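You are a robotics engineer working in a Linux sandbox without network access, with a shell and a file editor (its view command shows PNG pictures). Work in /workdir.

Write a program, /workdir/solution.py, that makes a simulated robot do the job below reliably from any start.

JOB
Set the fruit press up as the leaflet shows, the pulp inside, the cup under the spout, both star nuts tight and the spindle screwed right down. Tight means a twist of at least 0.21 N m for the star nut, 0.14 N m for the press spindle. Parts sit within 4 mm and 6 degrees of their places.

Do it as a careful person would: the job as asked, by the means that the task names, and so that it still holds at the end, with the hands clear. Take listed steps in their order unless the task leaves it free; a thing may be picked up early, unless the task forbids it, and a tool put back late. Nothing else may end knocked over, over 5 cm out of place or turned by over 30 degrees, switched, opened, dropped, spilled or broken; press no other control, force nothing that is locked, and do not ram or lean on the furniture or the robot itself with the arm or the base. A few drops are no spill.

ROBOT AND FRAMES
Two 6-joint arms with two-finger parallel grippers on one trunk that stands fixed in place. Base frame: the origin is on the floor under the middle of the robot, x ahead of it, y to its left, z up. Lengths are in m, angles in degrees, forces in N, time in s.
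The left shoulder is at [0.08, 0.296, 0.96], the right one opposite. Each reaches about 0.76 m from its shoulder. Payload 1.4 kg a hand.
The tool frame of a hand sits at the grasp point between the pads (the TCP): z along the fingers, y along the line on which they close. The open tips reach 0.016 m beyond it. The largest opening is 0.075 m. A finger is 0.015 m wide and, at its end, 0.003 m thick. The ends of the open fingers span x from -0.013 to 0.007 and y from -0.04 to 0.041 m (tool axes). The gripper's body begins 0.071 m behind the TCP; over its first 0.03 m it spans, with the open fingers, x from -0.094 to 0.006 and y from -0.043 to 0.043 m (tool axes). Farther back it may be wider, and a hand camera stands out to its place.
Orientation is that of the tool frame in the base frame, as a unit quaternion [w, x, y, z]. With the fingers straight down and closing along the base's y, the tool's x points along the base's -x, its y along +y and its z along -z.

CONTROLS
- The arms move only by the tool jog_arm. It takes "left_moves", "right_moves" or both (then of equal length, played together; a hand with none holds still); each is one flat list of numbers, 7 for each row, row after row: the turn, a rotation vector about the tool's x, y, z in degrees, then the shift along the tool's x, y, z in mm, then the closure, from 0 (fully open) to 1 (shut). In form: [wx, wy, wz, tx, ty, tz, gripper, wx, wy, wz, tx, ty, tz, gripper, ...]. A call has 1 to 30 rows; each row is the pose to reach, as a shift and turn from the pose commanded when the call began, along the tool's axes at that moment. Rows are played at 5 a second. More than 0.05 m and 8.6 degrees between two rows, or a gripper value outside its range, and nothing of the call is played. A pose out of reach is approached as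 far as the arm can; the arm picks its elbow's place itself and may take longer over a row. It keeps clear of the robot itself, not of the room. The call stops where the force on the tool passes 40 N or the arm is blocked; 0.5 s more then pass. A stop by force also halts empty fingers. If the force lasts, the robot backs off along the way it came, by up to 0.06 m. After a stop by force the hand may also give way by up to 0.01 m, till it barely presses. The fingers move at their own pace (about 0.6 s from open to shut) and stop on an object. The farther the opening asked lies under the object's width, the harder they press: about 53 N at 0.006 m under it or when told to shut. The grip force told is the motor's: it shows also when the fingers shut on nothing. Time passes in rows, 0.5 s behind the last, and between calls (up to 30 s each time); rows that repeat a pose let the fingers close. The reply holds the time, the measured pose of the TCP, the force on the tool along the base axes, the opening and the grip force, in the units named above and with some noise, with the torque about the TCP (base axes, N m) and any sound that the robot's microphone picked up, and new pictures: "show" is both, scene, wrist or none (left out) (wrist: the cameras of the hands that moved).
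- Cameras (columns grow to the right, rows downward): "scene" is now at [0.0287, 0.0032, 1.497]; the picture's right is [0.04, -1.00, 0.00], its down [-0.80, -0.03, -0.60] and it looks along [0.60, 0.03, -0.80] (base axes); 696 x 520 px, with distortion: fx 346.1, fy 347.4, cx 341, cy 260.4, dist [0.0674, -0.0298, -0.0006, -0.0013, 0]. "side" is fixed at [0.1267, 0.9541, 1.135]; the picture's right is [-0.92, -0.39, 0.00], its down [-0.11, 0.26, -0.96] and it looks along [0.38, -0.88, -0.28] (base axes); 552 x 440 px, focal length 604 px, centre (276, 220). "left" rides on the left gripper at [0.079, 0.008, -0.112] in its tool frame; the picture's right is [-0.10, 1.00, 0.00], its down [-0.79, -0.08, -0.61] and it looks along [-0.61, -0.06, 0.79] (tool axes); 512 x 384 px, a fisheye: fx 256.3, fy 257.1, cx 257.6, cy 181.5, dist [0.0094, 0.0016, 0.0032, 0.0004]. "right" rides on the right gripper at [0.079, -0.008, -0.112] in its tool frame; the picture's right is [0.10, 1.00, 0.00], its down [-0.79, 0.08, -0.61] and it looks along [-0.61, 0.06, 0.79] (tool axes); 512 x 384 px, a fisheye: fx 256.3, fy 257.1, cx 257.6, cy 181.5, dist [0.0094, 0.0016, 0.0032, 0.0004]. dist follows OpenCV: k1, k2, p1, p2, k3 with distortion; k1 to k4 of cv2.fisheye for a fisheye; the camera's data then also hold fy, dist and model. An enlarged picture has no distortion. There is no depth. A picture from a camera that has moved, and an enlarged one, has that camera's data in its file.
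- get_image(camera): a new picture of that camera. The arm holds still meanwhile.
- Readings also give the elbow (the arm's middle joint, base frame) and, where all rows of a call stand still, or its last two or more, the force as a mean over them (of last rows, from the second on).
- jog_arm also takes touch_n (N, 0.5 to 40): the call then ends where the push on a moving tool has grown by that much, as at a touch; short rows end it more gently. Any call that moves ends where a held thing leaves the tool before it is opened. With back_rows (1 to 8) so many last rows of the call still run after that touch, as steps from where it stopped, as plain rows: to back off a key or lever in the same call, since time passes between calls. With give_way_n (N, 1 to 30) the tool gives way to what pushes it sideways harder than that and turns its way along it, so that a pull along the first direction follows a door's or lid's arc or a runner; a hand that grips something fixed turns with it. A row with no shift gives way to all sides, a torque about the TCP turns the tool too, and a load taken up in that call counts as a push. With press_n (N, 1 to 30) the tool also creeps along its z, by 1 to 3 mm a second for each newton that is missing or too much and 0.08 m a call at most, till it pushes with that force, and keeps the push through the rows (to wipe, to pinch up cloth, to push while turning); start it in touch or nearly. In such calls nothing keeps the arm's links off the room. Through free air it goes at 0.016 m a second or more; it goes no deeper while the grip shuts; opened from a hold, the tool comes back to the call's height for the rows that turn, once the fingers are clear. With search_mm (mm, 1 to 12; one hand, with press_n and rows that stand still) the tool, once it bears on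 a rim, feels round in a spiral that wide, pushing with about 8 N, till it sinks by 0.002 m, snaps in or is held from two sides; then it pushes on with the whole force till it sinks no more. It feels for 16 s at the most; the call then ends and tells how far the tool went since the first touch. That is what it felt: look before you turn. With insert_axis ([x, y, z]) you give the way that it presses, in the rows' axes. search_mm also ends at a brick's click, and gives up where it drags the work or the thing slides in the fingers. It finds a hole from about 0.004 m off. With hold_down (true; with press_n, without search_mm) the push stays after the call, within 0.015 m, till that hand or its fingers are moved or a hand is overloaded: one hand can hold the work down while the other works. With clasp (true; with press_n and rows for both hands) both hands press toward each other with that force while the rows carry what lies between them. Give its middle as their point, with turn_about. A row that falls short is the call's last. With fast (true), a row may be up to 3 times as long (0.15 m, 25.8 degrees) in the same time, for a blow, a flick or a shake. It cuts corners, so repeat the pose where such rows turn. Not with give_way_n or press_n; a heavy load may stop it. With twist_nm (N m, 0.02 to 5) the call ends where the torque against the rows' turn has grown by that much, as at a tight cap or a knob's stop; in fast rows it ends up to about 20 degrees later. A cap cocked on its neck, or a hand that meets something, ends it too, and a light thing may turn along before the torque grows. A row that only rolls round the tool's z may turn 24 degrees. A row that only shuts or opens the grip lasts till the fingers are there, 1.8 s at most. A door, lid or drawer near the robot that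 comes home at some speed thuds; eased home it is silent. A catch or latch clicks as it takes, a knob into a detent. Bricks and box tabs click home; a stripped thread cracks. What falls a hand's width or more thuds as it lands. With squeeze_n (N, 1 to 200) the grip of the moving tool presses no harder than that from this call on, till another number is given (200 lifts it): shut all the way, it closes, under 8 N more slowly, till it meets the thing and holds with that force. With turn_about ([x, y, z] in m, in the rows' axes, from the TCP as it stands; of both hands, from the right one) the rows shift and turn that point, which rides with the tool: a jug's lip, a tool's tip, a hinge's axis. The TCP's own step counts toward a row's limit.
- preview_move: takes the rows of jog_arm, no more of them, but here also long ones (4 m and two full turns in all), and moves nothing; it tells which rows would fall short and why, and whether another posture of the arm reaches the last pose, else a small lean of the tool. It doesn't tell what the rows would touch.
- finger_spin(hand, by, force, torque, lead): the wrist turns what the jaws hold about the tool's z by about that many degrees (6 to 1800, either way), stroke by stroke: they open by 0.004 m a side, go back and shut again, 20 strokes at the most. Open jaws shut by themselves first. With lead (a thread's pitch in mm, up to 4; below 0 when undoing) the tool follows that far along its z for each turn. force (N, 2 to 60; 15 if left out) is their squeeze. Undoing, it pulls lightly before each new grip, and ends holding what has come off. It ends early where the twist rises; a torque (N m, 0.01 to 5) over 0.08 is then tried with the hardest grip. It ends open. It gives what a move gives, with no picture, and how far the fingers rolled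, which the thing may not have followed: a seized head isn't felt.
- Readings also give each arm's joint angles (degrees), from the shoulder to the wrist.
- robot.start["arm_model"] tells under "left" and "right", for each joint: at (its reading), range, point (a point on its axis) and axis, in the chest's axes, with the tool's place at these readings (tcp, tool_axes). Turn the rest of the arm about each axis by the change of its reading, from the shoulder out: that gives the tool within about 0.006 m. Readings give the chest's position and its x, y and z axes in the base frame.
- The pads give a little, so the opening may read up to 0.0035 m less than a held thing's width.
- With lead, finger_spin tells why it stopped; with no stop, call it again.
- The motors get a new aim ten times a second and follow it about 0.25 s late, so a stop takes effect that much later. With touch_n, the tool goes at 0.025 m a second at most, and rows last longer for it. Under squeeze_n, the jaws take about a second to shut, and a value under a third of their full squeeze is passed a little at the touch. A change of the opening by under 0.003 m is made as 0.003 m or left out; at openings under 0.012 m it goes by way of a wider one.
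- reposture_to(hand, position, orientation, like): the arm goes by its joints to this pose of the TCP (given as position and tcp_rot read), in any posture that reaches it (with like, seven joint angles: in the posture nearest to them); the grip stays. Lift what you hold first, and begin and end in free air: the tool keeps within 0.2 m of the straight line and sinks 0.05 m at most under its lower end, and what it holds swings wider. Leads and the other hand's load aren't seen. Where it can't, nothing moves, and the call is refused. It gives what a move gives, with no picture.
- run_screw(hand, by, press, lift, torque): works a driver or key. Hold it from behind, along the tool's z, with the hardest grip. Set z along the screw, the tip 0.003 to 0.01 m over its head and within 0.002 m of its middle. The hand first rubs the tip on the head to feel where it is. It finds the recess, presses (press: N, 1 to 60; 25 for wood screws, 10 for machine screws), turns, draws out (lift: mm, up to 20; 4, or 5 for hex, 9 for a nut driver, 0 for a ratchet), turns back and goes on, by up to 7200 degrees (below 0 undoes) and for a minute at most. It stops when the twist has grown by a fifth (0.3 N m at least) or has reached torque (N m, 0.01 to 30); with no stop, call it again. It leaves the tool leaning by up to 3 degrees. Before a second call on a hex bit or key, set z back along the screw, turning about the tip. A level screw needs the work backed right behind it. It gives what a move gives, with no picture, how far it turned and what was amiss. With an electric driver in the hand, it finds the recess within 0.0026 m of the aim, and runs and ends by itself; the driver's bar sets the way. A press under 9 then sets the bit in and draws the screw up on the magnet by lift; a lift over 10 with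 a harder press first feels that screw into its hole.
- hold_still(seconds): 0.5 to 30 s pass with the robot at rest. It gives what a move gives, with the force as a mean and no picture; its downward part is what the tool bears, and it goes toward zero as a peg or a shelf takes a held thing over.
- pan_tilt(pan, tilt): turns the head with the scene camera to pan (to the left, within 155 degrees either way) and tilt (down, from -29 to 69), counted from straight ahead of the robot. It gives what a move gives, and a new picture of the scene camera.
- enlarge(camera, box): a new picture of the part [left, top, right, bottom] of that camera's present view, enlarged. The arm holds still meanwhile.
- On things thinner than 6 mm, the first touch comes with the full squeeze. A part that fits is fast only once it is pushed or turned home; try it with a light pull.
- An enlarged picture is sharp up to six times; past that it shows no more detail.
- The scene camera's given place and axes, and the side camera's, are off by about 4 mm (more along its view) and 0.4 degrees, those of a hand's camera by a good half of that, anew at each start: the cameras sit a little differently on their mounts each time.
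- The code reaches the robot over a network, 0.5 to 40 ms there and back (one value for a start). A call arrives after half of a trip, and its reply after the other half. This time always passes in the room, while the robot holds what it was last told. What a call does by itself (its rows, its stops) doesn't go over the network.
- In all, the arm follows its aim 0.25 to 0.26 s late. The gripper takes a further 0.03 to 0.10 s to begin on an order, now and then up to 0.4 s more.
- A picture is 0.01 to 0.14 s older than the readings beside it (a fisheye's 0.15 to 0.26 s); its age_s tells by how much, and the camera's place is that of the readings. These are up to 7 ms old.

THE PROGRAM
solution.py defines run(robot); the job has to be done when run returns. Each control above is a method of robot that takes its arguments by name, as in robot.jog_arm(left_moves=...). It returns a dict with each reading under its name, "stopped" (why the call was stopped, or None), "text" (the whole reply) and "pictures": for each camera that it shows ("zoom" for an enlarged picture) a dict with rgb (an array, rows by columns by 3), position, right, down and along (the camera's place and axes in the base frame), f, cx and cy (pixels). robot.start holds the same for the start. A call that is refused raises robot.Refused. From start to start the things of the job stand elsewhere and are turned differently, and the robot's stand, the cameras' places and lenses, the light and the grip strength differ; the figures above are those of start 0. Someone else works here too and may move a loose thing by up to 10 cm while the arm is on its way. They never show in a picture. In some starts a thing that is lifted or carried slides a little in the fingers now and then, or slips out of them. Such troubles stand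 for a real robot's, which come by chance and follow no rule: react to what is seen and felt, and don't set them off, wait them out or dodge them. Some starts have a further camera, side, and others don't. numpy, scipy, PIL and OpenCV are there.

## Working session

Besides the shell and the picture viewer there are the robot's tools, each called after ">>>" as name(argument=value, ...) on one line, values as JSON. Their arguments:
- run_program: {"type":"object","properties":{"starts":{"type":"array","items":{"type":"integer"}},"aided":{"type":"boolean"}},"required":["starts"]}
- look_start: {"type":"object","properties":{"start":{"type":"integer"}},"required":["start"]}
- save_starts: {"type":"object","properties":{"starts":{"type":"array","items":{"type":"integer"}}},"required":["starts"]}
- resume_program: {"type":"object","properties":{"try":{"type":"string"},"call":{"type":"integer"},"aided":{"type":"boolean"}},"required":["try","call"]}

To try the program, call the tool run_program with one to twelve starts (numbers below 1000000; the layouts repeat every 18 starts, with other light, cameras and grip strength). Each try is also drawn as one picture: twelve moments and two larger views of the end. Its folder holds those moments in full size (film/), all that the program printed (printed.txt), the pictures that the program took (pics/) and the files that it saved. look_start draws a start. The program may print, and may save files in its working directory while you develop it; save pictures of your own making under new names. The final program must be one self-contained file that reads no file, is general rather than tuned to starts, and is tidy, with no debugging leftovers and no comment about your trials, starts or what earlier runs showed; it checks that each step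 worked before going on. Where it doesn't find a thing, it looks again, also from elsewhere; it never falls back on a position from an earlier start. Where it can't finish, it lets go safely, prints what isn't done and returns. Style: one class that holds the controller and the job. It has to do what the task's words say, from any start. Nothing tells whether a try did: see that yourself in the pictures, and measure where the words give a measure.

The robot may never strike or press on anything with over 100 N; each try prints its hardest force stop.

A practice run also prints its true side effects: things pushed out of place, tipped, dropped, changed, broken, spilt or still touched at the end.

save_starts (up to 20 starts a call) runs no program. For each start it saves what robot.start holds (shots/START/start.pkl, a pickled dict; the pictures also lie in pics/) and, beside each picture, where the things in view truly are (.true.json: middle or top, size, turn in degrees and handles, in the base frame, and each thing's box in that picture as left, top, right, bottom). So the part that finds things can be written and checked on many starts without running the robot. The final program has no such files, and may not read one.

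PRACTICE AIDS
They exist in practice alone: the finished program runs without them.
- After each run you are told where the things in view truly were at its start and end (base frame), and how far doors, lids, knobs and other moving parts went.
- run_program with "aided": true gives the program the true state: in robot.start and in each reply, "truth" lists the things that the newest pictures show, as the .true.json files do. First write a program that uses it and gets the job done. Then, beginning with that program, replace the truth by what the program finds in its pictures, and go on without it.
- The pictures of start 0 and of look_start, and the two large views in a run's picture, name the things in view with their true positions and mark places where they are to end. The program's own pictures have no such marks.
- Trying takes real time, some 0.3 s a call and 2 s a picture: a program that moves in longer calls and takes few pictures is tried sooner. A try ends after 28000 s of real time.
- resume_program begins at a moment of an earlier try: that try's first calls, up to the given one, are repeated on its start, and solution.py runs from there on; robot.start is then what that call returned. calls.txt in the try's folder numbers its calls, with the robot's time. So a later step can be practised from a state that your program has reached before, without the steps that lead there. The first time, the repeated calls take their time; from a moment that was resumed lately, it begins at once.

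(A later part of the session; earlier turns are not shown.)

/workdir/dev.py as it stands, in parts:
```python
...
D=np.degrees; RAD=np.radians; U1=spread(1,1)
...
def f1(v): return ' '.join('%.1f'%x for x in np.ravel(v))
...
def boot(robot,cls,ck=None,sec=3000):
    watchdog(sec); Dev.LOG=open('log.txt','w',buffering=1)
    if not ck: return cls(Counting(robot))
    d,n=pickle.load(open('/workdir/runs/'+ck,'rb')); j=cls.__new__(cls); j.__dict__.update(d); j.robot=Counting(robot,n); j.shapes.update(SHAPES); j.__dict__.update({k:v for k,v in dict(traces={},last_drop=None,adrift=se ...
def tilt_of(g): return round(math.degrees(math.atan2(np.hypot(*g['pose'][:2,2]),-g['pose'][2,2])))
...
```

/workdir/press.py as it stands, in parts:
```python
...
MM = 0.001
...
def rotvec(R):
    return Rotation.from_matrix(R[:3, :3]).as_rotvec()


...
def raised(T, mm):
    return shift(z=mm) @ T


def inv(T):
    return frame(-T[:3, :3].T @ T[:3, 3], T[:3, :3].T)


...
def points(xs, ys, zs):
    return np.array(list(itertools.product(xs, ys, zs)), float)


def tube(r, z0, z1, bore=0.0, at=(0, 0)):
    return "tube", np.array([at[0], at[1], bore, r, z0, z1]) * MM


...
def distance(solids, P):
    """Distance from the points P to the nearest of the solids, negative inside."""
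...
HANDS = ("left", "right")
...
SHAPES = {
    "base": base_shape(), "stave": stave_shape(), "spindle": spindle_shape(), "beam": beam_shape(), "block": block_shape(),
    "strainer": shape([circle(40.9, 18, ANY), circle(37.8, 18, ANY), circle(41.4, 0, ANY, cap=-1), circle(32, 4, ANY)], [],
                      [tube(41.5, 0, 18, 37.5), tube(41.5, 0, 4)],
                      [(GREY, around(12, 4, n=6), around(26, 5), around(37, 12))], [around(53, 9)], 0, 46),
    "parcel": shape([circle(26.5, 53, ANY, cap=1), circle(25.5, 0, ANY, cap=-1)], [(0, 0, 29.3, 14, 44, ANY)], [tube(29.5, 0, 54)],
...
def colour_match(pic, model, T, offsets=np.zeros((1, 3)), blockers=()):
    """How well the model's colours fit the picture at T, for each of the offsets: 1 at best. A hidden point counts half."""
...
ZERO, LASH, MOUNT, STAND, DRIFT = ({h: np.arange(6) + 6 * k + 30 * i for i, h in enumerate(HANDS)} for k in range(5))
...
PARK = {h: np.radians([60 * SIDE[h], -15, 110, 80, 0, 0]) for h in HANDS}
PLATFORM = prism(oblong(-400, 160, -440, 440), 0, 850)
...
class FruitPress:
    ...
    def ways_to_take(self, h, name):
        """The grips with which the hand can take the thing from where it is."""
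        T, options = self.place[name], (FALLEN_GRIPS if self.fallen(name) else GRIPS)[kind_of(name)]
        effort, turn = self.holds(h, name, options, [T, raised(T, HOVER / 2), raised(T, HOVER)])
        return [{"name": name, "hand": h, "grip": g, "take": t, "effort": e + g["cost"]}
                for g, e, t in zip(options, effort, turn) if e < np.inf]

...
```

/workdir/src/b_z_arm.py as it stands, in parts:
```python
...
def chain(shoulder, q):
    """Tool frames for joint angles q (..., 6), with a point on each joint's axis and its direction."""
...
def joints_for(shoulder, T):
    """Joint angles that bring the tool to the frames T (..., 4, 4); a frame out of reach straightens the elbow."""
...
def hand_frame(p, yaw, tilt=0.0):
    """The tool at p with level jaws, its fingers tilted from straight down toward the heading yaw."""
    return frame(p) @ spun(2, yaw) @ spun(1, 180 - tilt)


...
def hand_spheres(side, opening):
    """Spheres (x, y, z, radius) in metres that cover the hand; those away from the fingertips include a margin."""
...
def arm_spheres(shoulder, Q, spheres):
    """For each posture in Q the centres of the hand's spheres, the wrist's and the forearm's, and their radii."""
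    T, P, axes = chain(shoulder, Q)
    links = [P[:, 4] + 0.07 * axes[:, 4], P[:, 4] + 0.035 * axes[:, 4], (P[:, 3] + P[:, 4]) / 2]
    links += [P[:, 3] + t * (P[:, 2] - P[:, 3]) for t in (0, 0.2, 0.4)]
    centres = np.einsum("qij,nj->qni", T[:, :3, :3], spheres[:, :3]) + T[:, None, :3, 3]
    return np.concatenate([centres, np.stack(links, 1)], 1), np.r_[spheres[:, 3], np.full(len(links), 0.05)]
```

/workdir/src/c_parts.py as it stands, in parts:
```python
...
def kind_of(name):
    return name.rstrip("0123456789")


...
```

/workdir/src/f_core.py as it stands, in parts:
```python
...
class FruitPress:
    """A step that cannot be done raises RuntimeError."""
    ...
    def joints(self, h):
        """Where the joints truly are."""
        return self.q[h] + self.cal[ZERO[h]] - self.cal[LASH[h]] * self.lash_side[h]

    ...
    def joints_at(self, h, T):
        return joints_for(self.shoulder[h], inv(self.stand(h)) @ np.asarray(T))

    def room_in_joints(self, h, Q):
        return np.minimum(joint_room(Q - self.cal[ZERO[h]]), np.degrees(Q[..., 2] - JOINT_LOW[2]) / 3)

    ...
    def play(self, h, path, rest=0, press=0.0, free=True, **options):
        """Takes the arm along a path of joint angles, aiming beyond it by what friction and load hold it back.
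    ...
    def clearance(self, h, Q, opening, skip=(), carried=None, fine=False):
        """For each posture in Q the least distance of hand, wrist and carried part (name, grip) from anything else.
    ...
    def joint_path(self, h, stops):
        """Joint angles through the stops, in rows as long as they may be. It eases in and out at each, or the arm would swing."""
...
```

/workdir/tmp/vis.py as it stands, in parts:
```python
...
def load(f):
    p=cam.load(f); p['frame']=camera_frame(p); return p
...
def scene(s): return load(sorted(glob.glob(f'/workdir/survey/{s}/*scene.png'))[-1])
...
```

```bash
cd /workdir; sed -n '15,75p' runs/024_start28/log.txt | cut -c1-170
```

```text
[36 104s] CHECKPOINT 00 cpu 25
[36 104s] CHOOSE strainer -> seat right tilt 10 w 7.5 drop 12.5 via (0, 0, 35) effort 1.6 at 336.9 -377.8
[38 108s]   measure strainer 0.89/0.86 -0.9 -5.1 -0.9 -0.1 0.1 0.0
[38 108s]   looked TRUTH strainer 3.4 -5.5 -1.4 tilt 0 est 0.1 off -3.7 -7.0 0.1
[39 111s]   glide -0.9 -6.4 -32.4 err -0.0 -0.3 -0.8 -0.2 -0.1 0.1 F 0.6 1.9 2.6 
[40 112s]   glide 0.0 0.3 -10.8 err -0.2 -0.2 -0.1 0.0 0.1 0.0 F 1.5 -0.2 2.9 
[41 114s]   close 1 gap 0.0 40.4
PRINT Trying again: the strainer is not between the fingers. 
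[46 123s]   base scene True share 0.92 moved -0.1 -0.0 0.1 0.0 -0.0 -0.1 | base -0.2 -0.1 -0.0 -0.1
[48 124s]   base scene True share 0.92 moved -0.0 -0.0 0.0 0.0 -0.0 -0.0 | base -0.1 -0.0 -0.0 -0.0
[49 124s]   measure strainer 0.06/0.06 0.5 -0.0 0.6 -0.1 0.0 0.0
[49 124s]   measure strainer 0.05/0.05 -0.7 -0.1 -1.2 0.3 -0.3 -0.0
[49 124s]   measure strainer 0.11/0.11 -4.7 -13.6 12.0 6.5 16.3 -0.0
[49 124s]   sight scene strainer False
[57 131s]   measure strainer 0.07/0.07 -0.1 0.2 0.1 -0.1 0.0 0.0
[57 131s]   measure strainer 0.09/0.09 -0.5 0.4 0.2 -0.9 0.1 0.0
[57 131s]   measure strainer 0.14/0.14 -1.9 -24.2 -6.4 7.5 0.8 -0.0
[57 131s]   sight right strainer False
[57 131s] inspect strainer 321.1 -439.5 False 
[59 139s] inspect strainer 328.5 -455.3 True 335.6 -440.1 739.4
[59 139s] FOUND strainer 335.6 -440.1 739.4 lean 0
[59 139s] CHOOSE strainer -> seat right tilt 10 w 7.5 drop 12.5 via (0, 0, 35) effort 1.6 at 335.6 -440.1
[61 145s]   measure strainer 0.85/0.83 -9.3 -4.0 -0.5 -0.1 0.0 -0.0
[61 145s]   looked TRUTH strainer 5.6 -7.2 -1.0 tilt 0 est 0.1 off -3.4 -6.9 0.1
[62 147s]   glide -8.4 -4.5 -32.2 err -0.2 0.5 -0.5 0.1 0.1 0.2 F 1.5 2.1 3.8 
[63 149s]   glide 0.2 -0.5 -11.1 err -2.1 -0.4 -1.0 0.2 0.2 -0.3 F 0.6 1.6 4.0 
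[64 151s]   settle True 1 -2.2 -0.4 -1.0 0.2 0.2 -0.3 -> 0.5 0.1 -0.4 -0.6 -0.0 0.1
[65 152s]   close 1 gap 6.5 33.7
[68 156s]   measure strainer 0.97/0.86 -0.6 -1.5 -0.0 0.2 0.2 -0.3
[68 156s]   held 0.6 0.4 1.0 0.6 0.6 0.8 TRUTH strainer 6.0 -6.1 -0.5 tilt 0 est 0.4 off -3.4 -6.9 0.1
[70 162s]   base right True share 0.64 moved -0.2 -0.2 0.2 0.0 -0.0 -0.0 | base -0.0 -0.0 0.1 -0.0
[70 162s]   measure strainer 0.75/0.69 -0.2 0.2 0.0 0.1 -0.0 0.1
[70 162s]   measure strainer 0.74/0.69 -0.3 0.3 0.0 0.1 0.2 0.0
[70 162s]   held 0.5 0.4 0.8 0.6 0.6 0.8 TRUTH strainer 1.1 0.3 -1.8 tilt 1 est 0.5 off -3.4 -6.9 0.0
[71 165s]   glide 2.4 -1.9 -15.6 err -0.8 -2.3 -1.5 -0.1 0.5 -0.0 F -2.0 0.0 0.7 
[72 165s]   base right True share 0.61 moved 0.4 -0.9 0.0 0.0 0.1 -0.1 | base 0.0 -0.1 0.3 -0.0
[72 165s]   measure strainer 0.87/0.78 0.2 0.0 0.3 -0.0 -0.1 0.0
[72 165s]   held 0.5 0.4 0.8 0.6 0.6 0.8 TRUTH strainer 1.3 0.8 -2.0 tilt 1 est 0.4 off -3.4 -6.8 -0.3
[75 170s]   settle True 3 -1.0 -1.5 -1.8 -0.1 0.4 0.0 -> 0.4 -0.1 -0.8 -0.8 -0.2 1.7
[76 172s]   glide -0.5 1.0 -7.0 err -0.9 0.8 -0.7 0.1 0.1 0.1 F 0.1 2.1 2.8 
[79 175s]   base right True share 0.70 moved -0.1 -0.2 -0.2 -0.0 0.0 0.0 | base -0.0 -0.1 -0.0 -0.0
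[79 175s]   measure strainer 0.87/0.79 -0.4 0.6 -1.2 0.1 -0.0 -0.0
[79 175s]   sight right strainer True
[79 175s] SITS strainer True -0.4 0.6 -1.2 targetTRUTH strainer 1.3 -0.2 -0.5 tilt 0 est 0.0 off -3.4 -6.8 -0.2
[79 175s] CHECKPOINT 01 cpu 35
[79 175s] CHOOSE parcel -> seat left tilt 42 w 59 drop 0 via (0, 0, 35) effort 0.8 at 525.4 154.3
[83 188s]   measure parcel 0.96/0.96 -1.5 1.4 -0.3 -0.0 -0.0 0.0
[83 188s]   looked TRUTH parcel -4.5 2.7 -0.8 tilt 0 est 0.0 off -3.4 -6.8 -0.2
[84 190s]   glide 1.1 1.2 -14.4 err 1.2 -0.3 1.6 0.0 0.1 -0.3 F -0.4 -1.4 3.2 
[85 193s]   glide -1.2 0.3 -30.7 err 0.8 0.7 -0.2 0.1 -0.2 0.1 F 0.8 0.5 3.5 
[86 195s]   close 1 gap 59.3 5.8
[89 200s]   measure parcel 0.98/0.86 0.5 -0.2 1.5 0.2 0.4 -0.0
[89 200s]   held 1.0 0.7 1.6 0.8 1.8 0.8 TRUTH parcel -3.9 0.5 1.7 tilt 1 est 0.9 off -3.4 -6.8 -0.2
[90 200s]   !! stopped in row 7 (left hand): the held thing left the tool; the commanded pose is now the measured one []
[91 204s]   fix_aim set()
PRINT Trying again: the parcel slipped out of the fingers. 
[96 213s]   base scene True share 0.91 moved -0.1 0.1 0.0 0.0 -0.0 0.0 | base -0.1 0.1 -0.0 0.0
[98 214s]   base scene True share 0.90 moved -0.0 0.0 -0.0 0.0 -0.0 0.0 | base -0.0 0.0 -0.0 0.0
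[99 214s]   measure parcel 0.17/0.17 -0.0 -0.4 -0.3 0.3 -0.0 -0.0
[99 214s]   measure parcel 0.27/0.27 0.5 0.4 2.1 -1.0 0.5 0.0
[99 214s]   measure parcel 1.00/1.00 19.6 12.0 24.1 -3.7 9.6 -0.0
```

```bash
cd /workdir && sed -n '76,125p' runs/024_start28/log.txt | cut -c1-170; grep -n "parcel" runs/024_start27/log.txt | head -24 | cut -c1-150
```

```text
[99 214s]   sight scene parcel True
[99 214s] FOUND parcel 508.2 125.6 763.9 lean 10
[99 214s] CHOOSE parcel -> seat left tilt 42 w 59 drop 0 via (0, 0, 35) effort 0.8 at 508.2 125.6
[101 221s]   measure parcel 0.87/0.87 -2.6 5.3 -4.4 -0.0 0.0 -0.1
[101 221s]   looked TRUTH parcel -20.3 2.2 18.8 tilt 0 est 10.3 off -3.3 -6.9 -0.2
[102 223s]   glide -3.3 9.7 -15.2 err 0.9 0.6 -1.0 -0.1 -0.1 -0.0 F 0.8 -1.6 3.1 
[103 225s]   glide -0.9 -0.6 -32.5 err 0.7 1.7 1.2 0.0 -0.1 0.2 F 0.4 -0.1 3.1 
[106 230s]   settle True 3 0.7 1.7 1.2 0.0 -0.1 0.2 -> -0.5 0.5 1.6 -0.2 0.1 -0.2
[107 236s]   close 1 gap 0.0 22.5
PRINT Trying again: the parcel is not between the fingers. 
[112 246s]   base scene True share 0.90 moved 0.0 0.0 0.0 0.0 -0.0 0.0 | base -0.0 -0.0 -0.0 0.0
[114 247s]   base scene True share 0.90 moved 0.0 0.0 0.0 0.0 -0.0 0.0 | base -0.0 -0.0 -0.0 0.0
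[115 247s]   measure parcel 0.18/0.18 0.5 -0.4 0.8 0.2 0.2 -0.0
[115 247s]   measure parcel 0.94/0.94 4.7 -6.3 8.6 5.7 2.6 -0.6
[115 247s]   sight scene parcel True
[115 247s] FOUND parcel 510.3 124.5 768.0 lean 12
[115 247s] CHOOSE parcel -> seat left tilt 54 w 59 drop 0 via (0, 0, 35) effort 0.9 at 510.3 124.5
[117 253s]   measure parcel 0.62/0.62 -5.9 7.2 -2.0 -0.0 -0.0 -0.1
[117 253s]   looked TRUTH parcel -28.3 -3.6 25.2 tilt 0 est 12.5 off -3.2 -6.9 -0.2
[118 255s]   glide -6.1 5.3 -11.5 err 0.4 0.0 0.8 -0.1 0.1 -0.0 F 7.6 -3.7 -2.0 
[119 257s]   glide -0.4 -0.0 -34.8 err 0.3 1.1 0.7 -0.1 -0.2 0.2 F 0.4 -0.2 4.1 
[121 264s]   close 2 gap 0.8 0.1
PRINT Trying again: the parcel is not between the fingers. 
[126 273s]   base scene True share 0.90 moved 0.0 0.0 0.0 0.0 -0.0 0.0 | base -0.0 -0.0 -0.0 0.0
[128 274s]   base scene True share 0.91 moved -0.0 -0.0 -0.0 0.0 -0.0 -0.0 | base -0.0 -0.0 -0.0 -0.0
[129 274s]   measure parcel 0.53/0.53 1.3 -3.3 1.0 2.2 0.6 -0.2
[129 274s]   measure parcel 0.92/0.92 3.4 -5.3 4.7 3.6 1.4 -0.4
[129 274s]   sight scene parcel True
[129 274s] FOUND parcel 507.8 126.4 770.7 lean 15
[129 274s] CHOOSE parcel -> seat left tilt 60 w 59 drop 0 via (0, 0, 35) effort 0.9 at 507.8 126.4
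[131 280s]   measure parcel 0.65/0.65 -6.3 13.4 -2.9 -0.0 0.0 -0.2
[131 280s]   looked TRUTH parcel -31.9 -5.8 26.7 tilt 0 est 14.8 off -3.2 -6.8 -0.2
[132 282s]   glide -4.8 10.9 -13.9 err -0.4 0.0 -0.6 0.0 -0.0 -0.0 F 0.1 -0.6 3.9 
[133 284s]   glide 0.4 -0.0 -33.4 err -0.1 -0.1 0.3 -0.1 0.0 -0.0 F 0.7 -2.0 2.8 
[134 290s]   close 1 gap 0.0 15.8
PRINT Trying again: the parcel is not between the fingers. 
[139 299s]   base scene True share 0.90 moved 0.0 0.0 -0.0 0.0 -0.0 0.0 | base -0.0 0.0 -0.0 0.0
[141 300s]   base scene True share 0.90 moved -0.0 -0.0 0.0 0.0 -0.0 0.0 | base -0.0 -0.0 -0.0 0.0
[142 300s]   measure parcel 0.15/0.15 0.3 0.2 0.7 -0.1 0.1 0.0
[142 300s]   measure parcel 0.79/0.79 3.8 -8.3 4.2 7.8 1.2 -1.0
[142 300s]   sight scene parcel True
[142 300s] FOUND parcel 505.3 131.6 772.0 lean 20
[142 300s] CHOOSE parcel -> seat left tilt 66 w 59 drop 0 via (0, 0, 35) effort 0.9 at 505.3 131.6
[144 306s]   measure parcel 0.54/0.54 -7.1 12.1 -2.5 -0.1 0.0 0.6
[144 306s]   looked TRUTH parcel -34.4 -6.8 27.6 tilt 0 est 20.1 off -3.2 -6.8 -0.2
[145 308s]   glide -5.2 13.1 -11.0 err 0.9 -0.2 0.7 0.1 -0.1 -0.1 F 7.5 -3.3 -1.8 
[146 311s]   glide -0.9 0.2 -34.7 err 0.5 0.4 -0.4 0.0 -0.0 0.1 F 0.9 -0.4 4.5 
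[148 317s]   close 2 gap 0.8 0.1
PRINT Trying again: the parcel is not between the fingers. 
[153 326s]   base scene True share 0.90 moved 0.0 0.0 -0.0 0.0 -0.0 -0.0 | base -0.0 -0.0 -0.0 -0.0
2:[10 10s] SURVEY base(477,70) rack(378,343) beam(308,-231) plate(426,-147) hoop(591,-147) strainer(430,-337) parcel(271,307) block(494,334) cup(543,-
41:[57 146s] CHOOSE parcel -> seat left tilt 24 w 59 drop 0 via (0, 0, 35) effort 0.7 at 270.8 305.3
42:[61 162s]   measure parcel 0.50/0.50 -12.3 1.0 -0.5 0.0 -0.0 -0.0
43:[61 162s]   looked TRUTH parcel -78.4 -7.3 -1.0 tilt 0 est 0.0 off -0.5 -1.0 3.4
47:PRINT Trying again: the parcel is not between the fingers. 
50:[72 183s]   measure parcel 0.00/0.00 0.0 0.0 0.0 -0.0 0.0 0.0
51:[72 183s]   measure parcel 0.24/0.24 -6.4 1.6 -5.5 -2.4 -9.8 -0.1
52:[72 183s]   measure parcel 0.29/0.29 -6.6 0.9 -2.6 -1.5 -12.2 -0.0
53:[72 183s]   sight scene parcel False
54:[80 197s] inspect parcel 272.6 229.2 True 268.9 225.9 736.0
55:[80 197s] FOUND parcel 268.9 225.9 736.0 lean 0
56:[80 197s] CHOOSE parcel -> seat left tilt 24 w 59 drop 0 via (0, 0, 35) effort 0.6 at 268.9 225.9
57:[82 203s]   measure parcel 0.98/0.98 1.3 2.5 -0.1 -0.0 0.0 0.0
58:[82 203s]   looked TRUTH parcel 0.7 -3.1 -0.6 tilt 0 est 0.0 off -0.4 -1.0 3.5
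62:[88 214s]   measure parcel 0.98/0.90 -0.0 -1.5 1.1 -1.2 0.0 0.0
63:[88 214s]   held 1.1 0.6 1.5 0.8 2.1 0.8 TRUTH parcel 1.3 -1.5 -2.2 tilt 0 est 1.1 off -0.4 -1.0 3.5
65:[90 218s]   measure parcel 1.00/0.92 0.0 0.1 -0.1 -0.0 0.1 0.0
66:[90 218s]   held 1.1 0.6 1.4 0.8 2.0 0.8 TRUTH parcel 0.7 -0.6 -2.4 tilt 2 est 0.1 off -0.5 -1.1 3.7
69:[92 221s]   measure parcel 0.95/0.88 -0.0 0.0 0.0 -0.1 0.0 -0.0
70:[92 221s]   held 1.0 0.5 1.4 0.7 1.9 0.8 TRUTH parcel 0.7 -0.8 -1.9 tilt 1 est 0.3 off -0.4 -1.1 3.5
75:[98 230s]   measure parcel 1.00/0.97 -1.9 0.4 -1.9 -0.1 -0.8 0.0
76:[98 230s]   sight left parcel True
77:[98 230s] SITS parcel True -1.9 0.4 -1.9 targetTRUTH parcel 1.9 2.4 -1.5 tilt 0 est 0.0 off -0.5 -1.1 3.3
```

```bash
cd /workdir && cat > tmp/q.py <<'E'
import sys,re,collections; sys.path.insert(0,'/workdir/tmp')
from crop import *
out=collections.defaultdict(list)
for d in sorted(glob.glob('/workdir/runs/024_start*')):
    L=open(d+'/log.txt').read().split('\n')
    for i,l in enumerate(L):
        if '  looked' in l:
            m=re.match(r'\[(\d+) .*measure (\S+) (\S+)/',L[i-1]); n,name,sh=int(m[1]),m[2],float(m[3])
            nxt=next((x for x in L[i+1:] if 'PRINT' in x or 'held' in x or 'measure' in x),'')
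            pic,tag,model,prior,T,bl=pickle.load(open(f'{d}/fit/{n:04d}_{name}.pkl','rb'))
            out[kind_of(name)].append((sh,round(float(colour_match(pic,model,T,blockers=bl)[0]),2),'BAD' if 'PRINT' in nxt else '',d[-2:],n))
for k,v in out.items(): print(k,len(v),' '.join(f'{a}/{b}'+(f'{c}({d}:{n})' if c else '') for a,b,c,d,n in sorted(v)[:16]))
E
timeout 500 python3 tmp/q.py
```

```text
strainer 13 0.73/0.59 0.76/0.88 0.79/0.56 0.84/0.85 0.84/0.86 0.85/0.58 0.86/0.92 0.86/0.94 0.87/0.9 0.88/0.9 0.89/0.74BAD(28:38) 0.9/0.9 0.91/0.96
parcel 20 0.5/0.03BAD(27:61) 0.54/0.29BAD(28:144) 0.55/0.26BAD(28:187) 0.59/0.29BAD(28:159) 0.59/0.31BAD(28:173) 0.62/0.25BAD(28:117) 0.65/0.33BAD(28:131) 0.87/0.38BAD(28:101) 0.96/0.58 0.98/0.31 0.98/0.49 0.98/0.65 0.98/0.69 1.0/0.33 1.0/0.37 1.0/0.48
rack 103 0.56/0.69 0.63/0.48 0.67/0.59 0.67/0.68 0.68/0.68 0.69/0.53 0.69/0.6 0.7/0.44 0.7/0.51 0.7/0.76 0.71/0.35 0.71/0.62 0.72/0.66 0.72/0.72 0.73/0.83 0.74/0.43
stave 4 0.48/0.41 0.69/0.56 0.86/0.56 0.89/0.59
hoop 9 0.7/0.52 0.72/0.69 0.74/0.78 0.76/0.6 0.77/0.69 0.79/0.44 0.8/0.58 0.81/0.51 0.82/0.69
plate 9 0.9/0.91 0.93/0.78 0.95/0.86 0.95/0.91 0.96/0.82 0.97/0.95 0.98/0.86 0.98/0.95 0.98/0.98
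beam 9 0.76/0.6 0.8/0.67 0.8/0.67 0.82/0.75 0.86/0.5 0.9/0.79 0.91/0.83 0.93/0.94 0.94/0.79
nut 17 0.55/0.84 0.66/0.94 0.67/0.96 0.68/0.99 0.69/0.94 0.71/0.91 0.74/0.8 0.74/0.98 0.75/0.95 0.76/0.91 0.78/0.96 0.78/0.97 0.81/0.98 0.82/0.88 0.85/0.98 0.86/0.97
spindle 7 0.49/0.78 0.5/0.93 0.56/0.81 0.57/0.76 0.57/0.81 0.66/0.92 0.72/1.0
cup 6 0.68/0.01 0.71/0.45 0.73/0.48 0.83/0.71 0.85/0.68 0.88/0.57
```

```bash
cd /workdir && grep -nE "CHOOSE|PRINT|SITS|!!|sweep" runs/024_start31/log.txt | tail -42 | cut -c1-200
```

```text
173:[166 374s] SITS stave1 True 0.1 0.4 0.3 targetTRUTH stave1 -0.3 1.0 -0.5 tilt 0 est 0.0 off -3.4 -0.7 -1.2
175:[166 374s] CHOOSE stave7 -> slot4 right tilt 24 w 9 drop 0 via (0, 28, 36) effort 0.9 at 299.9 152.4
197:[186 412s] SITS stave7 True -0.6 0.4 0.3 targetTRUTH stave7 0.3 0.1 -0.5 tilt 0 est 0.0 off -3.4 -0.7 -1.3
199:[186 412s] CHOOSE stave2 -> slot3 right tilt 18 w 9 drop 0 via (0, 28, 36) effort 1.0 at 345.9 132.1
220:[207 449s] SITS stave2 True -0.5 0.9 0.1 targetTRUTH stave2 0.7 1.0 -0.5 tilt 0 est 0.0 off -3.4 -0.7 -1.4
222:[207 449s] CHOOSE stave8 -> slot1 right tilt 36 w 9 drop 0 via (0, 28, 36) effort 0.8 at 311.7 185.0
255:[232 492s] SITS stave8 True 0.2 0.5 0.2 targetTRUTH stave8 0.4 0.4 -0.5 tilt 0 est 0.0 off -3.3 -0.9 -1.4
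257:[232 492s] CHOOSE stave3 -> slot8 right tilt 30 w 9 drop 0 via (0, 28, 36) effort 0.9 at 361.8 165.1
280:[251 526s] SITS stave3 True -0.2 0.3 0.1 targetTRUTH stave3 0.4 0.8 -0.5 tilt 0 est 0.0 off -3.3 -1.0 -1.4
282:[251 526s] CHOOSE stave4 -> slot0 left tilt 30 w 9 drop 0 via (0, 28, 36) effort 1.0 at 373.9 199.6
302:[270 565s] SITS stave4 True -0.6 0.1 -0.1 targetTRUTH stave4 -0.6 -0.1 -0.5 tilt 0 est 0.0 off -3.2 -0.8 -1.7
304:[270 565s] CHOOSE stave9 -> slot9 left tilt 30 w 9 drop 0 via (0, 28, 36) effort 1.3 at 323.3 220.2
328:[297 614s] SITS stave9 True -0.2 0.1 0.3 targetTRUTH stave9 -0.2 -1.4 -0.5 tilt 0 est 0.0 off -2.7 -0.6 -1.9
330:[297 614s] CHOOSE hoop -> seat right tilt 0 w 15.5 drop 0 via (0, 0, 30) effort 0.6 at 521.4 -382.9
358:[320 660s] SITS hoop True 0.7 -0.3 -0.7 targetTRUTH hoop 0.7 1.3 -1.0 tilt 0 est 0.0 off -2.7 -0.5 -1.9
360:[320 660s] CHOOSE plate -> seat right tilt 6 w 25.5 drop 0 via (0, 0, 54) effort 0.7 at 362.0 -327.6
362:PRINT Trying again: the plate is not where it was. 
371:[338 686s] CHOOSE plate -> seat right tilt 6 w 25.5 drop 0 via (0, 0, 54) effort 0.7 at 278.2 -290.6
404:[366 735s] SITS plate True -1.0 -0.7 0.6 targetTRUTH plate 2.9 1.0 -1.5 tilt 0 est 0.0 off -3.0 -0.8 -2.0
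406:[366 735s] CHOOSE beam -> seat right tilt 12 w 30 drop 0 via (0, 0, 44) effort 0.9 at 248.4 -461.5
429:[387 775s] SITS beam True 0.2 -1.2 -0.5 targetTRUTH beam 1.0 0.1 -0.5 tilt 0 est 0.0 off -2.9 -0.7 -1.9
431:[387 775s] CHOOSE nut0 -> seat right tilt 12 w 29 drop 0 via (0, 0, 25) effort 0.6 at 236.2 -198.2
454:[404 805s] SITS nut0 True 0.3 0.2 0.2 target
455:[404 805s] sweep nut0 right 0 [315.  307.5 135. ]
481:[461 976s]   !! stopped in row 3 (right hand): the torque grew by the amount asked; the commanded pose is now the measured one []
503:[492 1015s] CHOOSE nut1 -> seat right tilt 24 w 29 drop 0 via (0, 0, 25) effort 0.8 at 185.9 -279.2
507:PRINT Trying again: the arm is blocked. 
509:[502 1030s] CHOOSE nut1 -> seat right tilt 24 w 29 drop 0 via (0, 0, 25) effort 0.8 at 185.9 -279.2
513:PRINT Trying again: the arm is blocked. 
515:[512 1043s] CHOOSE nut1 -> seat right tilt 24 w 29 drop 0 via (0, 0, 25) effort 0.8 at 185.9 -279.2
519:PRINT Trying again: the arm is blocked. 
521:[522 1056s] CHOOSE nut1 -> seat right tilt 24 w 29 drop 0 via (0, 0, 25) effort 0.8 at 185.9 -279.2
526:PRINT Trying again: the arm is blocked. 
528:[533 1068s] CHOOSE nut1 -> seat right tilt 24 w 29 drop 0 via (0, 0, 25) effort 0.8 at 185.9 -279.2
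532:PRINT Trying again: the arm is blocked. 
534:[543 1081s] CHOOSE nut1 -> seat right tilt 24 w 29 drop 0 via (0, 0, 25) effort 0.8 at 185.9 -279.2
539:PRINT Trying again: the arm is blocked. 
541:[554 1093s] CHOOSE nut1 -> seat right tilt 24 w 29 drop 0 via (0, 0, 25) effort 0.8 at 185.9 -279.2
546:PRINT Trying again: the arm is blocked. 
548:[565 1106s] CHOOSE nut1 -> seat right tilt 24 w 29 drop 0 via (0, 0, 25) effort 0.8 at 185.9 -279.2
553:PRINT Trying again: the arm is blocked. 
554:PRINT Stopped: too many attempts have failed. Not done: the second star nut, the spindle, the cup. 
```

```bash
cd /workdir && sed -n '2p;503,512p' runs/024_start31/log.txt | cut -c1-330; ls runs/024_start31/pics | head -12; ls runs/024_start31/pics | tail -4; python3 -c "
import cv2,numpy as np,glob
fs=sorted(glob.glob('runs/024_start31/pics/*scene.png'))
ims=[cv2.imread(f) for f in (fs[0],fs[-1])]
cv2.imwrite('tmp/m.png',np.hstack(ims))"
```

```text
[11 11s] SURVEY base(409,-141) rack(318,144) beam(244,-459) plate(358,-325) hoop(518,-381) strainer(347,-457) parcel(550,-163) block(444,135) cup(431,-584) spindle(573,76) nut0(233,-196) nut1(??) yaw 176
[492 1015s] CHOOSE nut1 -> seat right tilt 24 w 29 drop 0 via (0, 0, 25) effort 0.8 at 185.9 -279.2
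[494 1021s]   fix_aim set()
[496 1022s]   fix_aim set()
[498 1024s]   fix_aim set()
PRINT Trying again: the arm is blocked. 
[502 1030s]   base scene True share 0.69 moved 0.0 -0.0 -0.0 0.0 -0.0 -0.0 | base -0.0 -0.0 -0.0 -0.0
[502 1030s] CHOOSE nut1 -> seat right tilt 24 w 29 drop 0 via (0, 0, 25) effort 0.8 at 185.9 -279.2
[504 1034s]   fix_aim set()
[506 1035s]   fix_aim set()
[508 1037s]   fix_aim set()
000_left.json
000_left.png
000_right.json
000_right.png
000_scene.json
000_scene.png
000_side.json
000_side.png
004_scene.json
004_scene.png
005_zoom.json
005_zoom.png
623_scene.json
623_scene.png
624_zoom.json
624_zoom.png
```

View /workdir/tmp/m.png

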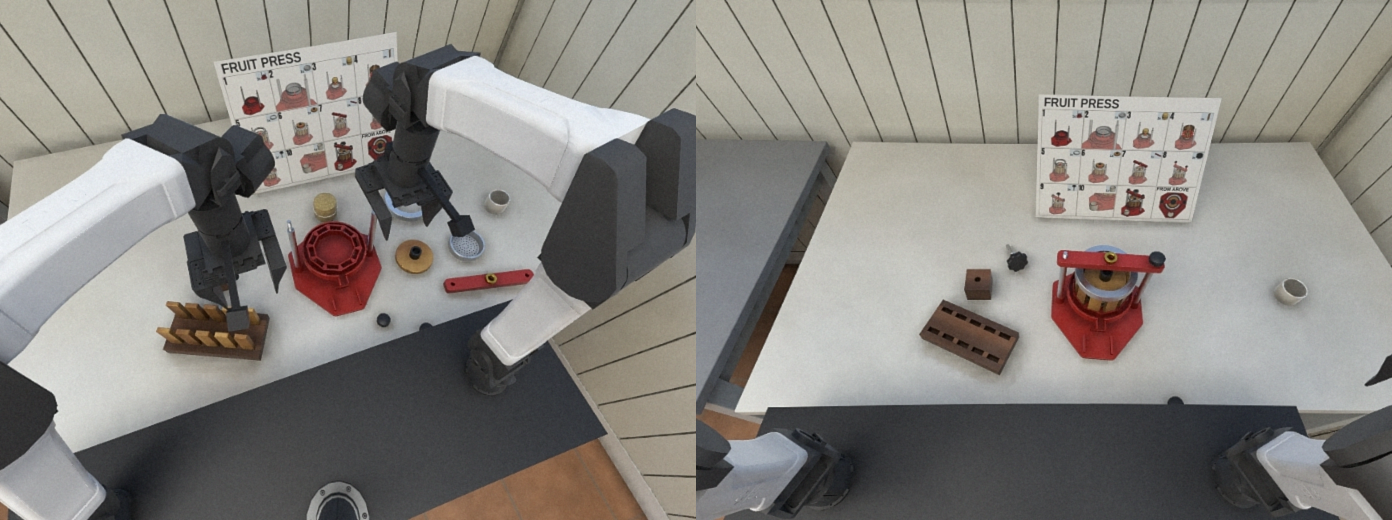

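```bash
cd /workdir && cat > solution.py <<'E'
import sys; sys.path.insert(0,'/workdir')
from dev import *
def run(robot):
    j=boot(robot,Dev,None,900); h='right'
    for g in HANDS: j.play(g, j.joint_path(g, [j.joints(g), np.r_[j.joints(g)[0], PARK[g][1:]], PARK[g]]))
    j.ground=points([200,900],[-900,900],[740])
    j.play(h,j.joint_path(h,[j.joints(h),j.joints_at(h,hand_frame((.33,-.28,1.0),0,10))]),3)
    now=chain(j.shoulder[h],j.aim[h])[0]; out=[]
    rnd=np.random.default_rng(1); n=0
    while n<110:
        T=hand_frame((rnd.uniform(.17,.30),rnd.uniform(-.42,-.1),rnd.uniform(.755,.82)),rnd.uniform(-180,180),rnd.uniform(-30,60))
        q=j.joints_at(h,T)
        if j.room_in_joints(h,q)<3: continue
        C,R=arm_spheres(j.shoulder[h],q[None],hand_spheres(-1,45)); d=distance([PLATFORM],C[0])-R
        if not -0.01<d.min()<0.06: continue
        n+=1; rows=[]
        for B in (raised(T,150),T): M=inv(now)@B; rows+=list(np.r_[D(rotvec(M)),M[:3,3]/MM,.4])
        try: t=j.robot.preview_move(right_moves=rows)['text']
        except Exception as e: t='REFUSED '+str(e)
        out.append((T,d.min(),int(d.argmin()),t))
    pickle.dump(out,open('prev.pkl','wb'))
    print(len(hand_spheres(-1,45)))
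    for o in sorted(out,key=lambda o:o[1])[::14]: print('%.0f'%(o[1]*1e3),o[2],o[3][:330])
E
```

```text
(no output)
```

>>> run_program(starts=[31])

```text
start 31: the program ran to its end; ended at 21 s after 114 calls; force stops 0; side effects: none; picture: runs/030_start31/film.png
truly, at the start (base frame, m): press base middle [0.379, -0.142, 0.838], turned -94.0 degrees; oak stave middle [0.325, 0.216, 0.791], turned -114.0 degrees; oak stave middle [0.31, 0.183, 0.791], turned -114.0 degrees; oak stave middle [0.296, 0.151, 0.791], turned -114.0 degrees; oak stave middle [0.281, 0.118, 0.791], turned -114.0 degrees; oak stave middle [0.266, 0.085, 0.791], turned -114.0 degrees; oak stave middle [0.372, 0.195, 0.791], turned -114.0 degrees; oak stave middle [0.358, 0.162, 0.791], turned -114.0 degrees; oak stave middle [0.343, 0.129, 0.791], turned -114.0 degrees; oak stave middle [0.328, 0.096, 0.791], turned -114.0 degrees; oak stave middle [0.313, 0.064, 0.791], turned -114.0 degrees; strainer dish middle [0.346, -0.459, 0.749], turned -90.0 degrees; apple pulp parcel middle [0.55, -0.167, 0.767], turned 39.0 degrees; top hoop middle [0.517, -0.385, 0.748], turned -106.0 degrees; pressing plate middle [0.358, -0.328, 0.757], turned -88.0 degrees; cross beam middle [0.244, -0.462, 0.752], turned -101.0 degrees
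truly, at the end (base frame, m): press base middle [0.379, -0.142, 0.838], turned -94.0 degrees; oak stave middle [0.325, 0.216, 0.791], turned -114.0 degrees; oak stave middle [0.31, 0.183, 0.791], turned -114.0 degrees; oak stave middle [0.296, 0.151, 0.791], turned -114.0 degrees; oak stave middle [0.281, 0.118, 0.791], turned -114.0 degrees; oak stave middle [0.266, 0.085, 0.791], turned -114.0 degrees; oak stave middle [0.372, 0.195, 0.791], turned -114.0 degrees; oak stave middle [0.358, 0.162, 0.791], turned -114.0 degrees; oak stave middle [0.343, 0.129, 0.791], turned -114.0 degrees; oak stave middle [0.328, 0.096, 0.791], turned -114.0 degrees; oak stave middle [0.313, 0.064, 0.791], turned -114.0 degrees; strainer dish middle [0.346, -0.459, 0.749], turned -90.0 degrees; apple pulp parcel middle [0.55, -0.167, 0.767], turned 39.0 degrees; top hoop middle [0.517, -0.385, 0.748], turned -106.0 degrees; pressing plate middle [0.358, -0.328, 0.757], turned -88.0 degrees; cross beam middle [0.244, -0.462, 0.752], turned -101.0 degrees
258
-9 152 right hand would fall short: row 2 (row 2: the arm would meet the robot's body; short by 0.08 m and 0.0 degrees; no clear posture reaches the last pose from here; it does with the tool turned by [-16.0, 22.0, 12.0] degrees about the base axes)
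-3 176 right hand would fall short: row 2 (row 2: the arm would meet the robot's body; short by 0.116 m and 0.0 degrees; no clear posture reaches the last pose from here; it does with the tool turned by [-18.0, 24.0, 0.0] degrees about the base axes)
5 212 right hand would fall short: row 2 (row 2: the arm would meet the robot's body; short by 0.03 m and 0.0 degrees; no clear posture reaches the last pose from here; it does with the tool turned by [-6.0, 13.0, 3.0] degrees about the base axes)
16 100 every row is in reach
21 164 every row is in reach
31 257 every row is in reach
39 180 every row is in reach
48 22 every row is in reach
```

```bash
cd /workdir && cat > tmp/q.py <<'E'
import sys,re; sys.path.insert(0,'/workdir')
from dev import *
out=pickle.load(open('/workdir/runs/030_start31/prev.pkl','rb')); S=hand_spheres(-1,45)
for T,d,i,t in sorted(out,key=lambda o:o[1]):
    ok='every row' in t
    if (ok and d<.02) or (not ok and d>0): print('ok ' if ok else 'BAD','%.0f'%(d*1e3),f1(S[i]*1e3) if i<len(S) else i-len(S),'tcp',f1(T[:3,3]*1e3),'' if ok else t[36:110])
d,n=pickle.load(open('/workdir/runs/024_start31/ck/16.pkl','rb')); j=FruitPress.__new__(FruitPress); j.__dict__.update(d); j.shapes.update(SHAPES)
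for w in sorted(j.ways_to_take('right','nut1'),key=lambda w:w['effort']):
    T=j.place['nut1']@w['take']@w['grip']['pose']; q=j.joints_at('right',T); C,R=arm_spheres(j.shoulder['right'],(q-j.cal[ZERO['right']])[None],S); dd=distance([PLATFORM],C[0])-R
    print(tilt_of(w['grip']),'%.1f'%w['effort'],f1(D(q)),'%.0f'%(dd.min()*1e3),f1(S[dd.argmin()]*1e3),'%.1f'%(j.clearance('right',q,45,fine=True)[0]*1e3))
print(D(j.cal[ZERO['right']]),j.cal[STAND['right']]/U1)
E
timeout 100 python3 tmp/q.py
```

```text
BAD 0 -49.0 -42.5 -66.0 10.0 tcp 220.1 -413.7 760.3 row 2: the arm would meet the robot's body; short by 0.065 m and 0.0 degre
BAD 0 -1.0 -42.5 -66.0 10.0 tcp 213.9 -280.0 774.3 row 2: the arm would meet the robot's body; short by 0.061 m and 0.0 degre
BAD 1 -63.0 42.5 -58.0 9.3 tcp 242.4 -284.6 814.6 row 2: the arm would meet the robot's body; short by 0.019 m and 0.0 degre
BAD 2 -1.0 -42.5 -66.0 10.0 tcp 206.1 -127.9 788.5 row 2: the arm would meet the robot's body; short by 0.069 m and 0.0 degre
BAD 3 -1.0 -42.5 -66.0 10.0 tcp 198.2 -316.9 790.2 row 2: the arm would meet the robot's body; short by 0.091 m and 0.0 degre
BAD 3 -77.8 42.5 -66.0 10.0 tcp 226.7 -362.6 757.4 row 2: the arm would meet the robot's body; short by 0.089 m and 0.0 degre
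BAD 4 -1.0 42.5 -58.0 9.3 tcp 197.6 -229.5 790.4 row 2: the arm would meet the robot's body; short by 0.085 m and 0.0 degre
BAD 4 -77.8 -42.5 -66.0 10.0 tcp 231.5 -235.6 778.6 row 2: the arm would meet the robot's body; short by 0.063 m and 0.0 degre
BAD 4 -1.0 38.5 -40.0 7.8 tcp 202.7 -351.5 815.6 row 2: the arm would meet the robot's body; short by 0.027 m and 0.0 degre
BAD 5 -1.0 42.5 -66.0 10.0 tcp 220.7 -108.1 795.6 row 2: the arm would meet the robot's body; short by 0.03 m and 0.0 degree
BAD 5 -5.0 32.0 -81.0 16.0 tcp 180.5 -301.2 781.2 2 (row 1: the arm would meet the robot's body; short by 0.004 m and 0.0 de
BAD 5 -1.0 42.5 -58.0 9.3 tcp 210.7 -235.5 818.2 row 2: the arm would meet the robot's body; short by 0.024 m and 0.0 degre
BAD 7 -1.0 -42.5 -66.0 10.0 tcp 217.8 -384.9 768.2 row 2: the arm would meet the robot's body; short by 0.056 m and 0.0 degre
BAD 7 -1.0 -42.5 -66.0 10.0 tcp 213.8 -199.4 769.2 row 2: the arm would meet the robot's body; short by 0.053 m and 0.0 degre
BAD 7 2.5 -24.0 16.0 1.5 tcp 180.1 -121.3 816.9 row 2: the arm would meet the robot's body; short by 0.053 m and 0.0 degre
ok  8 86.0 -8.0 -121.0 19.0 tcp 253.1 -155.3 796.8 
BAD 8 -1.0 -42.5 -66.0 10.0 tcp 220.1 -240.6 795.3 row 2: the arm would meet the robot's body; short by 0.022 m and 0.0 degre
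BAD 11 -77.8 42.5 -66.0 10.0 tcp 241.7 -167.3 767.4 row 2: the arm would meet the robot's body; short by 0.021 m and 0.0 degre
ok  12 86.0 -8.0 -121.0 19.0 tcp 207.6 -189.6 763.6 
BAD 12 -1.0 42.5 -66.0 10.0 tcp 224.8 -411.8 765.9 row 2: the arm would meet the robot's body; short by 0.076 m and 0.0 degre
ok  15 86.0 -8.0 -121.0 19.0 tcp 282.0 -281.6 772.8 
ok  16 -1.0 42.5 -66.0 10.0 tcp 230.6 -201.8 770.2 
ok  16 2.5 -24.0 16.0 1.5 tcp 195.0 -302.4 756.0 
ok  16 -39.0 38.5 -40.0 7.8 tcp 228.0 -212.8 816.4 
ok  16 -5.0 32.0 -81.0 16.0 tcp 196.6 -376.2 781.7 
ok  16 -1.0 -42.5 -58.0 9.3 tcp 206.9 -385.5 802.8 
ok  17 -83.0 -32.0 -81.0 16.0 tcp 282.9 -290.4 810.4 
ok  18 -77.8 -42.5 -66.0 10.0 tcp 244.7 -167.7 787.6 
ok  18 3.5 -25.0 8.0 2.5 tcp 189.1 -163.3 769.4 
BAD 19 3.5 -25.0 8.0 2.5 tcp 186.7 -252.0 790.3 row 2: the arm would meet the robot's body; short by 0.08 m and 0.0 degree
BAD 19 86.0 -8.0 -121.0 19.0 tcp 211.8 -347.1 768.0 row 2: the arm would meet the robot's body; short by 0.116 m and 0.0 degre
ok  19 -83.0 32.0 -81.0 16.0 tcp 290.4 -263.3 800.7 
ok  19 -77.8 42.5 -66.0 10.0 tcp 258.8 -168.1 767.5 
ok  20 -1.0 -42.5 -66.0 10.0 tcp 232.0 -296.5 794.9 
BAD 23 -5.0 -32.0 -81.0 16.0 tcp 206.0 -243.9 791.2 row 2: the arm would meet the robot's body; short by 0.11 m and 0.0 degree
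BAD 50 2.5 -24.0 16.0 1.5 tcp 230.9 -367.9 811.8 row 1: joint 4 at its end (1 is at the shoulder); short by 0.024 m and 8.0Traceback (most recent call last):
  File "/workdir/tmp/q.py", line 8, in <module>
    for w in sorted(j.ways_to_take('right','nut1'),key=lambda w:w['effort']):
                    ~~~~~~~~~~~~~~^^^^^^^^^^^^^^^^
  File "/workdir/press.py", line 1506, in ways_to_take
    T, options = self.place[name], (FALLEN_GRIPS if self.fallen(name) else GRIPS)[kind_of(name)]
                 ~~~~~~~~~~^^^^^^
KeyError: 'nut1'
```

```bash
cd /workdir && cat > tmp/q.py <<'E'
import sys,re; sys.path.insert(0,'/workdir')
from dev import *
out=pickle.load(open('/workdir/runs/030_start31/prev.pkl','rb')); S=hand_spheres(-1,45); sh=np.array([.06,-.3,.96])
R_=[]
for T,d,i,t in out:
    if d<.014 or 'joint' in t: continue
    q=joints_for(sh,T); ds=[]
    for B in (T,raised(T,40),raised(T,80),raised(T,120),raised(T,150)):
        C,R=arm_spheres(sh,joints_for(sh,B)[None],S); C,R=C[0][:-3],R[:-3]; ds.append((min(distance([tube(75,850,1050,at=(60,-300))],C)-R),min(distance([PLATFORM],C)-R)))
    R_.append((np.min(ds,0),'every' in t,T,q,t))
for ds,ok,T,q,t in sorted(R_,key=lambda r:r[0].min())[:22]: print('ok ' if ok else 'BAD',f1(ds*1e3),f1(T[:3,3]*1e3),'|',f1(D(q)),'' if ok else t[29:100])
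E
timeout 100 python3 tmp/q.py; grep -h SURVEY runs/024_start*/log.txt runs/02[0-3]_start*/log.txt | grep -oE "[a-z01]+\((1[0-9][0-9]|2[0-3][0-9]),[-0-9]+\)" | sort | uniq -c
```

```text
BAD -28.6 23.2 206.0 -243.9 791.2 | 18.6 -5.1 156.9 20.5 -2.7 18.8 row 2 (row 2: the arm would meet the robot's body; short by 0.11 m and 
BAD -18.6 18.8 211.8 -347.1 768.0 | -15.7 9.2 151.6 18.4 0.1 -5.7 row 2 (row 2: the arm would meet the robot's body; short by 0.116 m and
BAD -16.0 18.7 186.7 -252.0 790.3 | 12.9 11.1 145.8 34.2 2.8 13.8 row 2 (row 2: the arm would meet the robot's body; short by 0.08 m and 
ok  3.4 39.3 209.2 -335.5 776.9 | -10.7 18.3 141.0 32.7 -1.1 -5.2 
ok  11.4 16.2 196.6 -376.2 781.7 | -23.1 1.1 154.9 20.6 2.0 -30.1 
ok  74.9 14.6 282.0 -281.6 772.8 | 37.5 21.6 152.0 13.0 -59.2 97.7 
ok  15.0 16.0 195.0 -302.4 756.0 | -10.6 33.2 134.8 37.3 5.0 10.5 
ok  15.2 22.4 214.9 -205.0 768.6 | 25.8 14.0 145.4 21.7 0.5 22.3 
ok  60.7 15.9 230.6 -201.8 770.2 | 30.3 4.9 154.3 11.0 10.4 -46.3 
ok  61.0 16.0 228.0 -212.8 816.4 | 21.8 -3.3 147.2 40.5 20.7 -102.1 
ok  51.9 16.4 206.9 -385.5 802.8 | -41.0 28.5 125.3 51.8 7.2 14.6 
ok  50.1 17.0 282.9 -290.4 810.4 | -27.2 2.4 157.2 16.5 25.4 99.2 
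ok  42.5 18.2 244.7 -167.7 787.6 | 10.6 5.5 160.5 6.6 20.3 110.5 
ok  57.9 18.2 189.1 -163.3 769.4 | 32.8 18.0 142.1 26.2 5.5 41.3 
ok  70.1 19.3 290.4 -263.3 800.7 | 33.9 6.4 152.6 17.9 -20.1 -99.1 
ok  118.1 19.4 258.8 -168.1 767.5 | 50.1 25.2 133.1 28.4 -10.9 -58.1 
ok  46.3 19.6 232.0 -296.5 794.9 | -29.4 11.7 148.9 30.0 18.1 58.8 
ok  99.1 20.5 190.6 -115.4 765.0 | 40.7 31.6 125.3 36.8 10.2 35.8 
ok  54.0 20.7 242.5 -284.4 768.3 | 1.9 4.5 155.4 16.7 -11.0 72.6 
ok  117.2 21.0 225.1 -115.0 812.1 | 39.7 7.9 137.5 34.7 -2.4 90.8 
ok  47.9 21.4 233.4 -265.3 817.7 | 14.5 -9.1 151.4 34.9 11.1 -76.1 
ok  43.6 21.4 199.4 -156.0 795.1 | 40.2 7.0 143.8 26.6 -1.9 35.9 
      1 beam(229,-219)
      1 beam(230,-218)
      1 beam(235,-150)
      1 nut0(229,29)
      1 nut0(233,-196)
      1 nut0(239,18)
      1 nut1(230,262)
```

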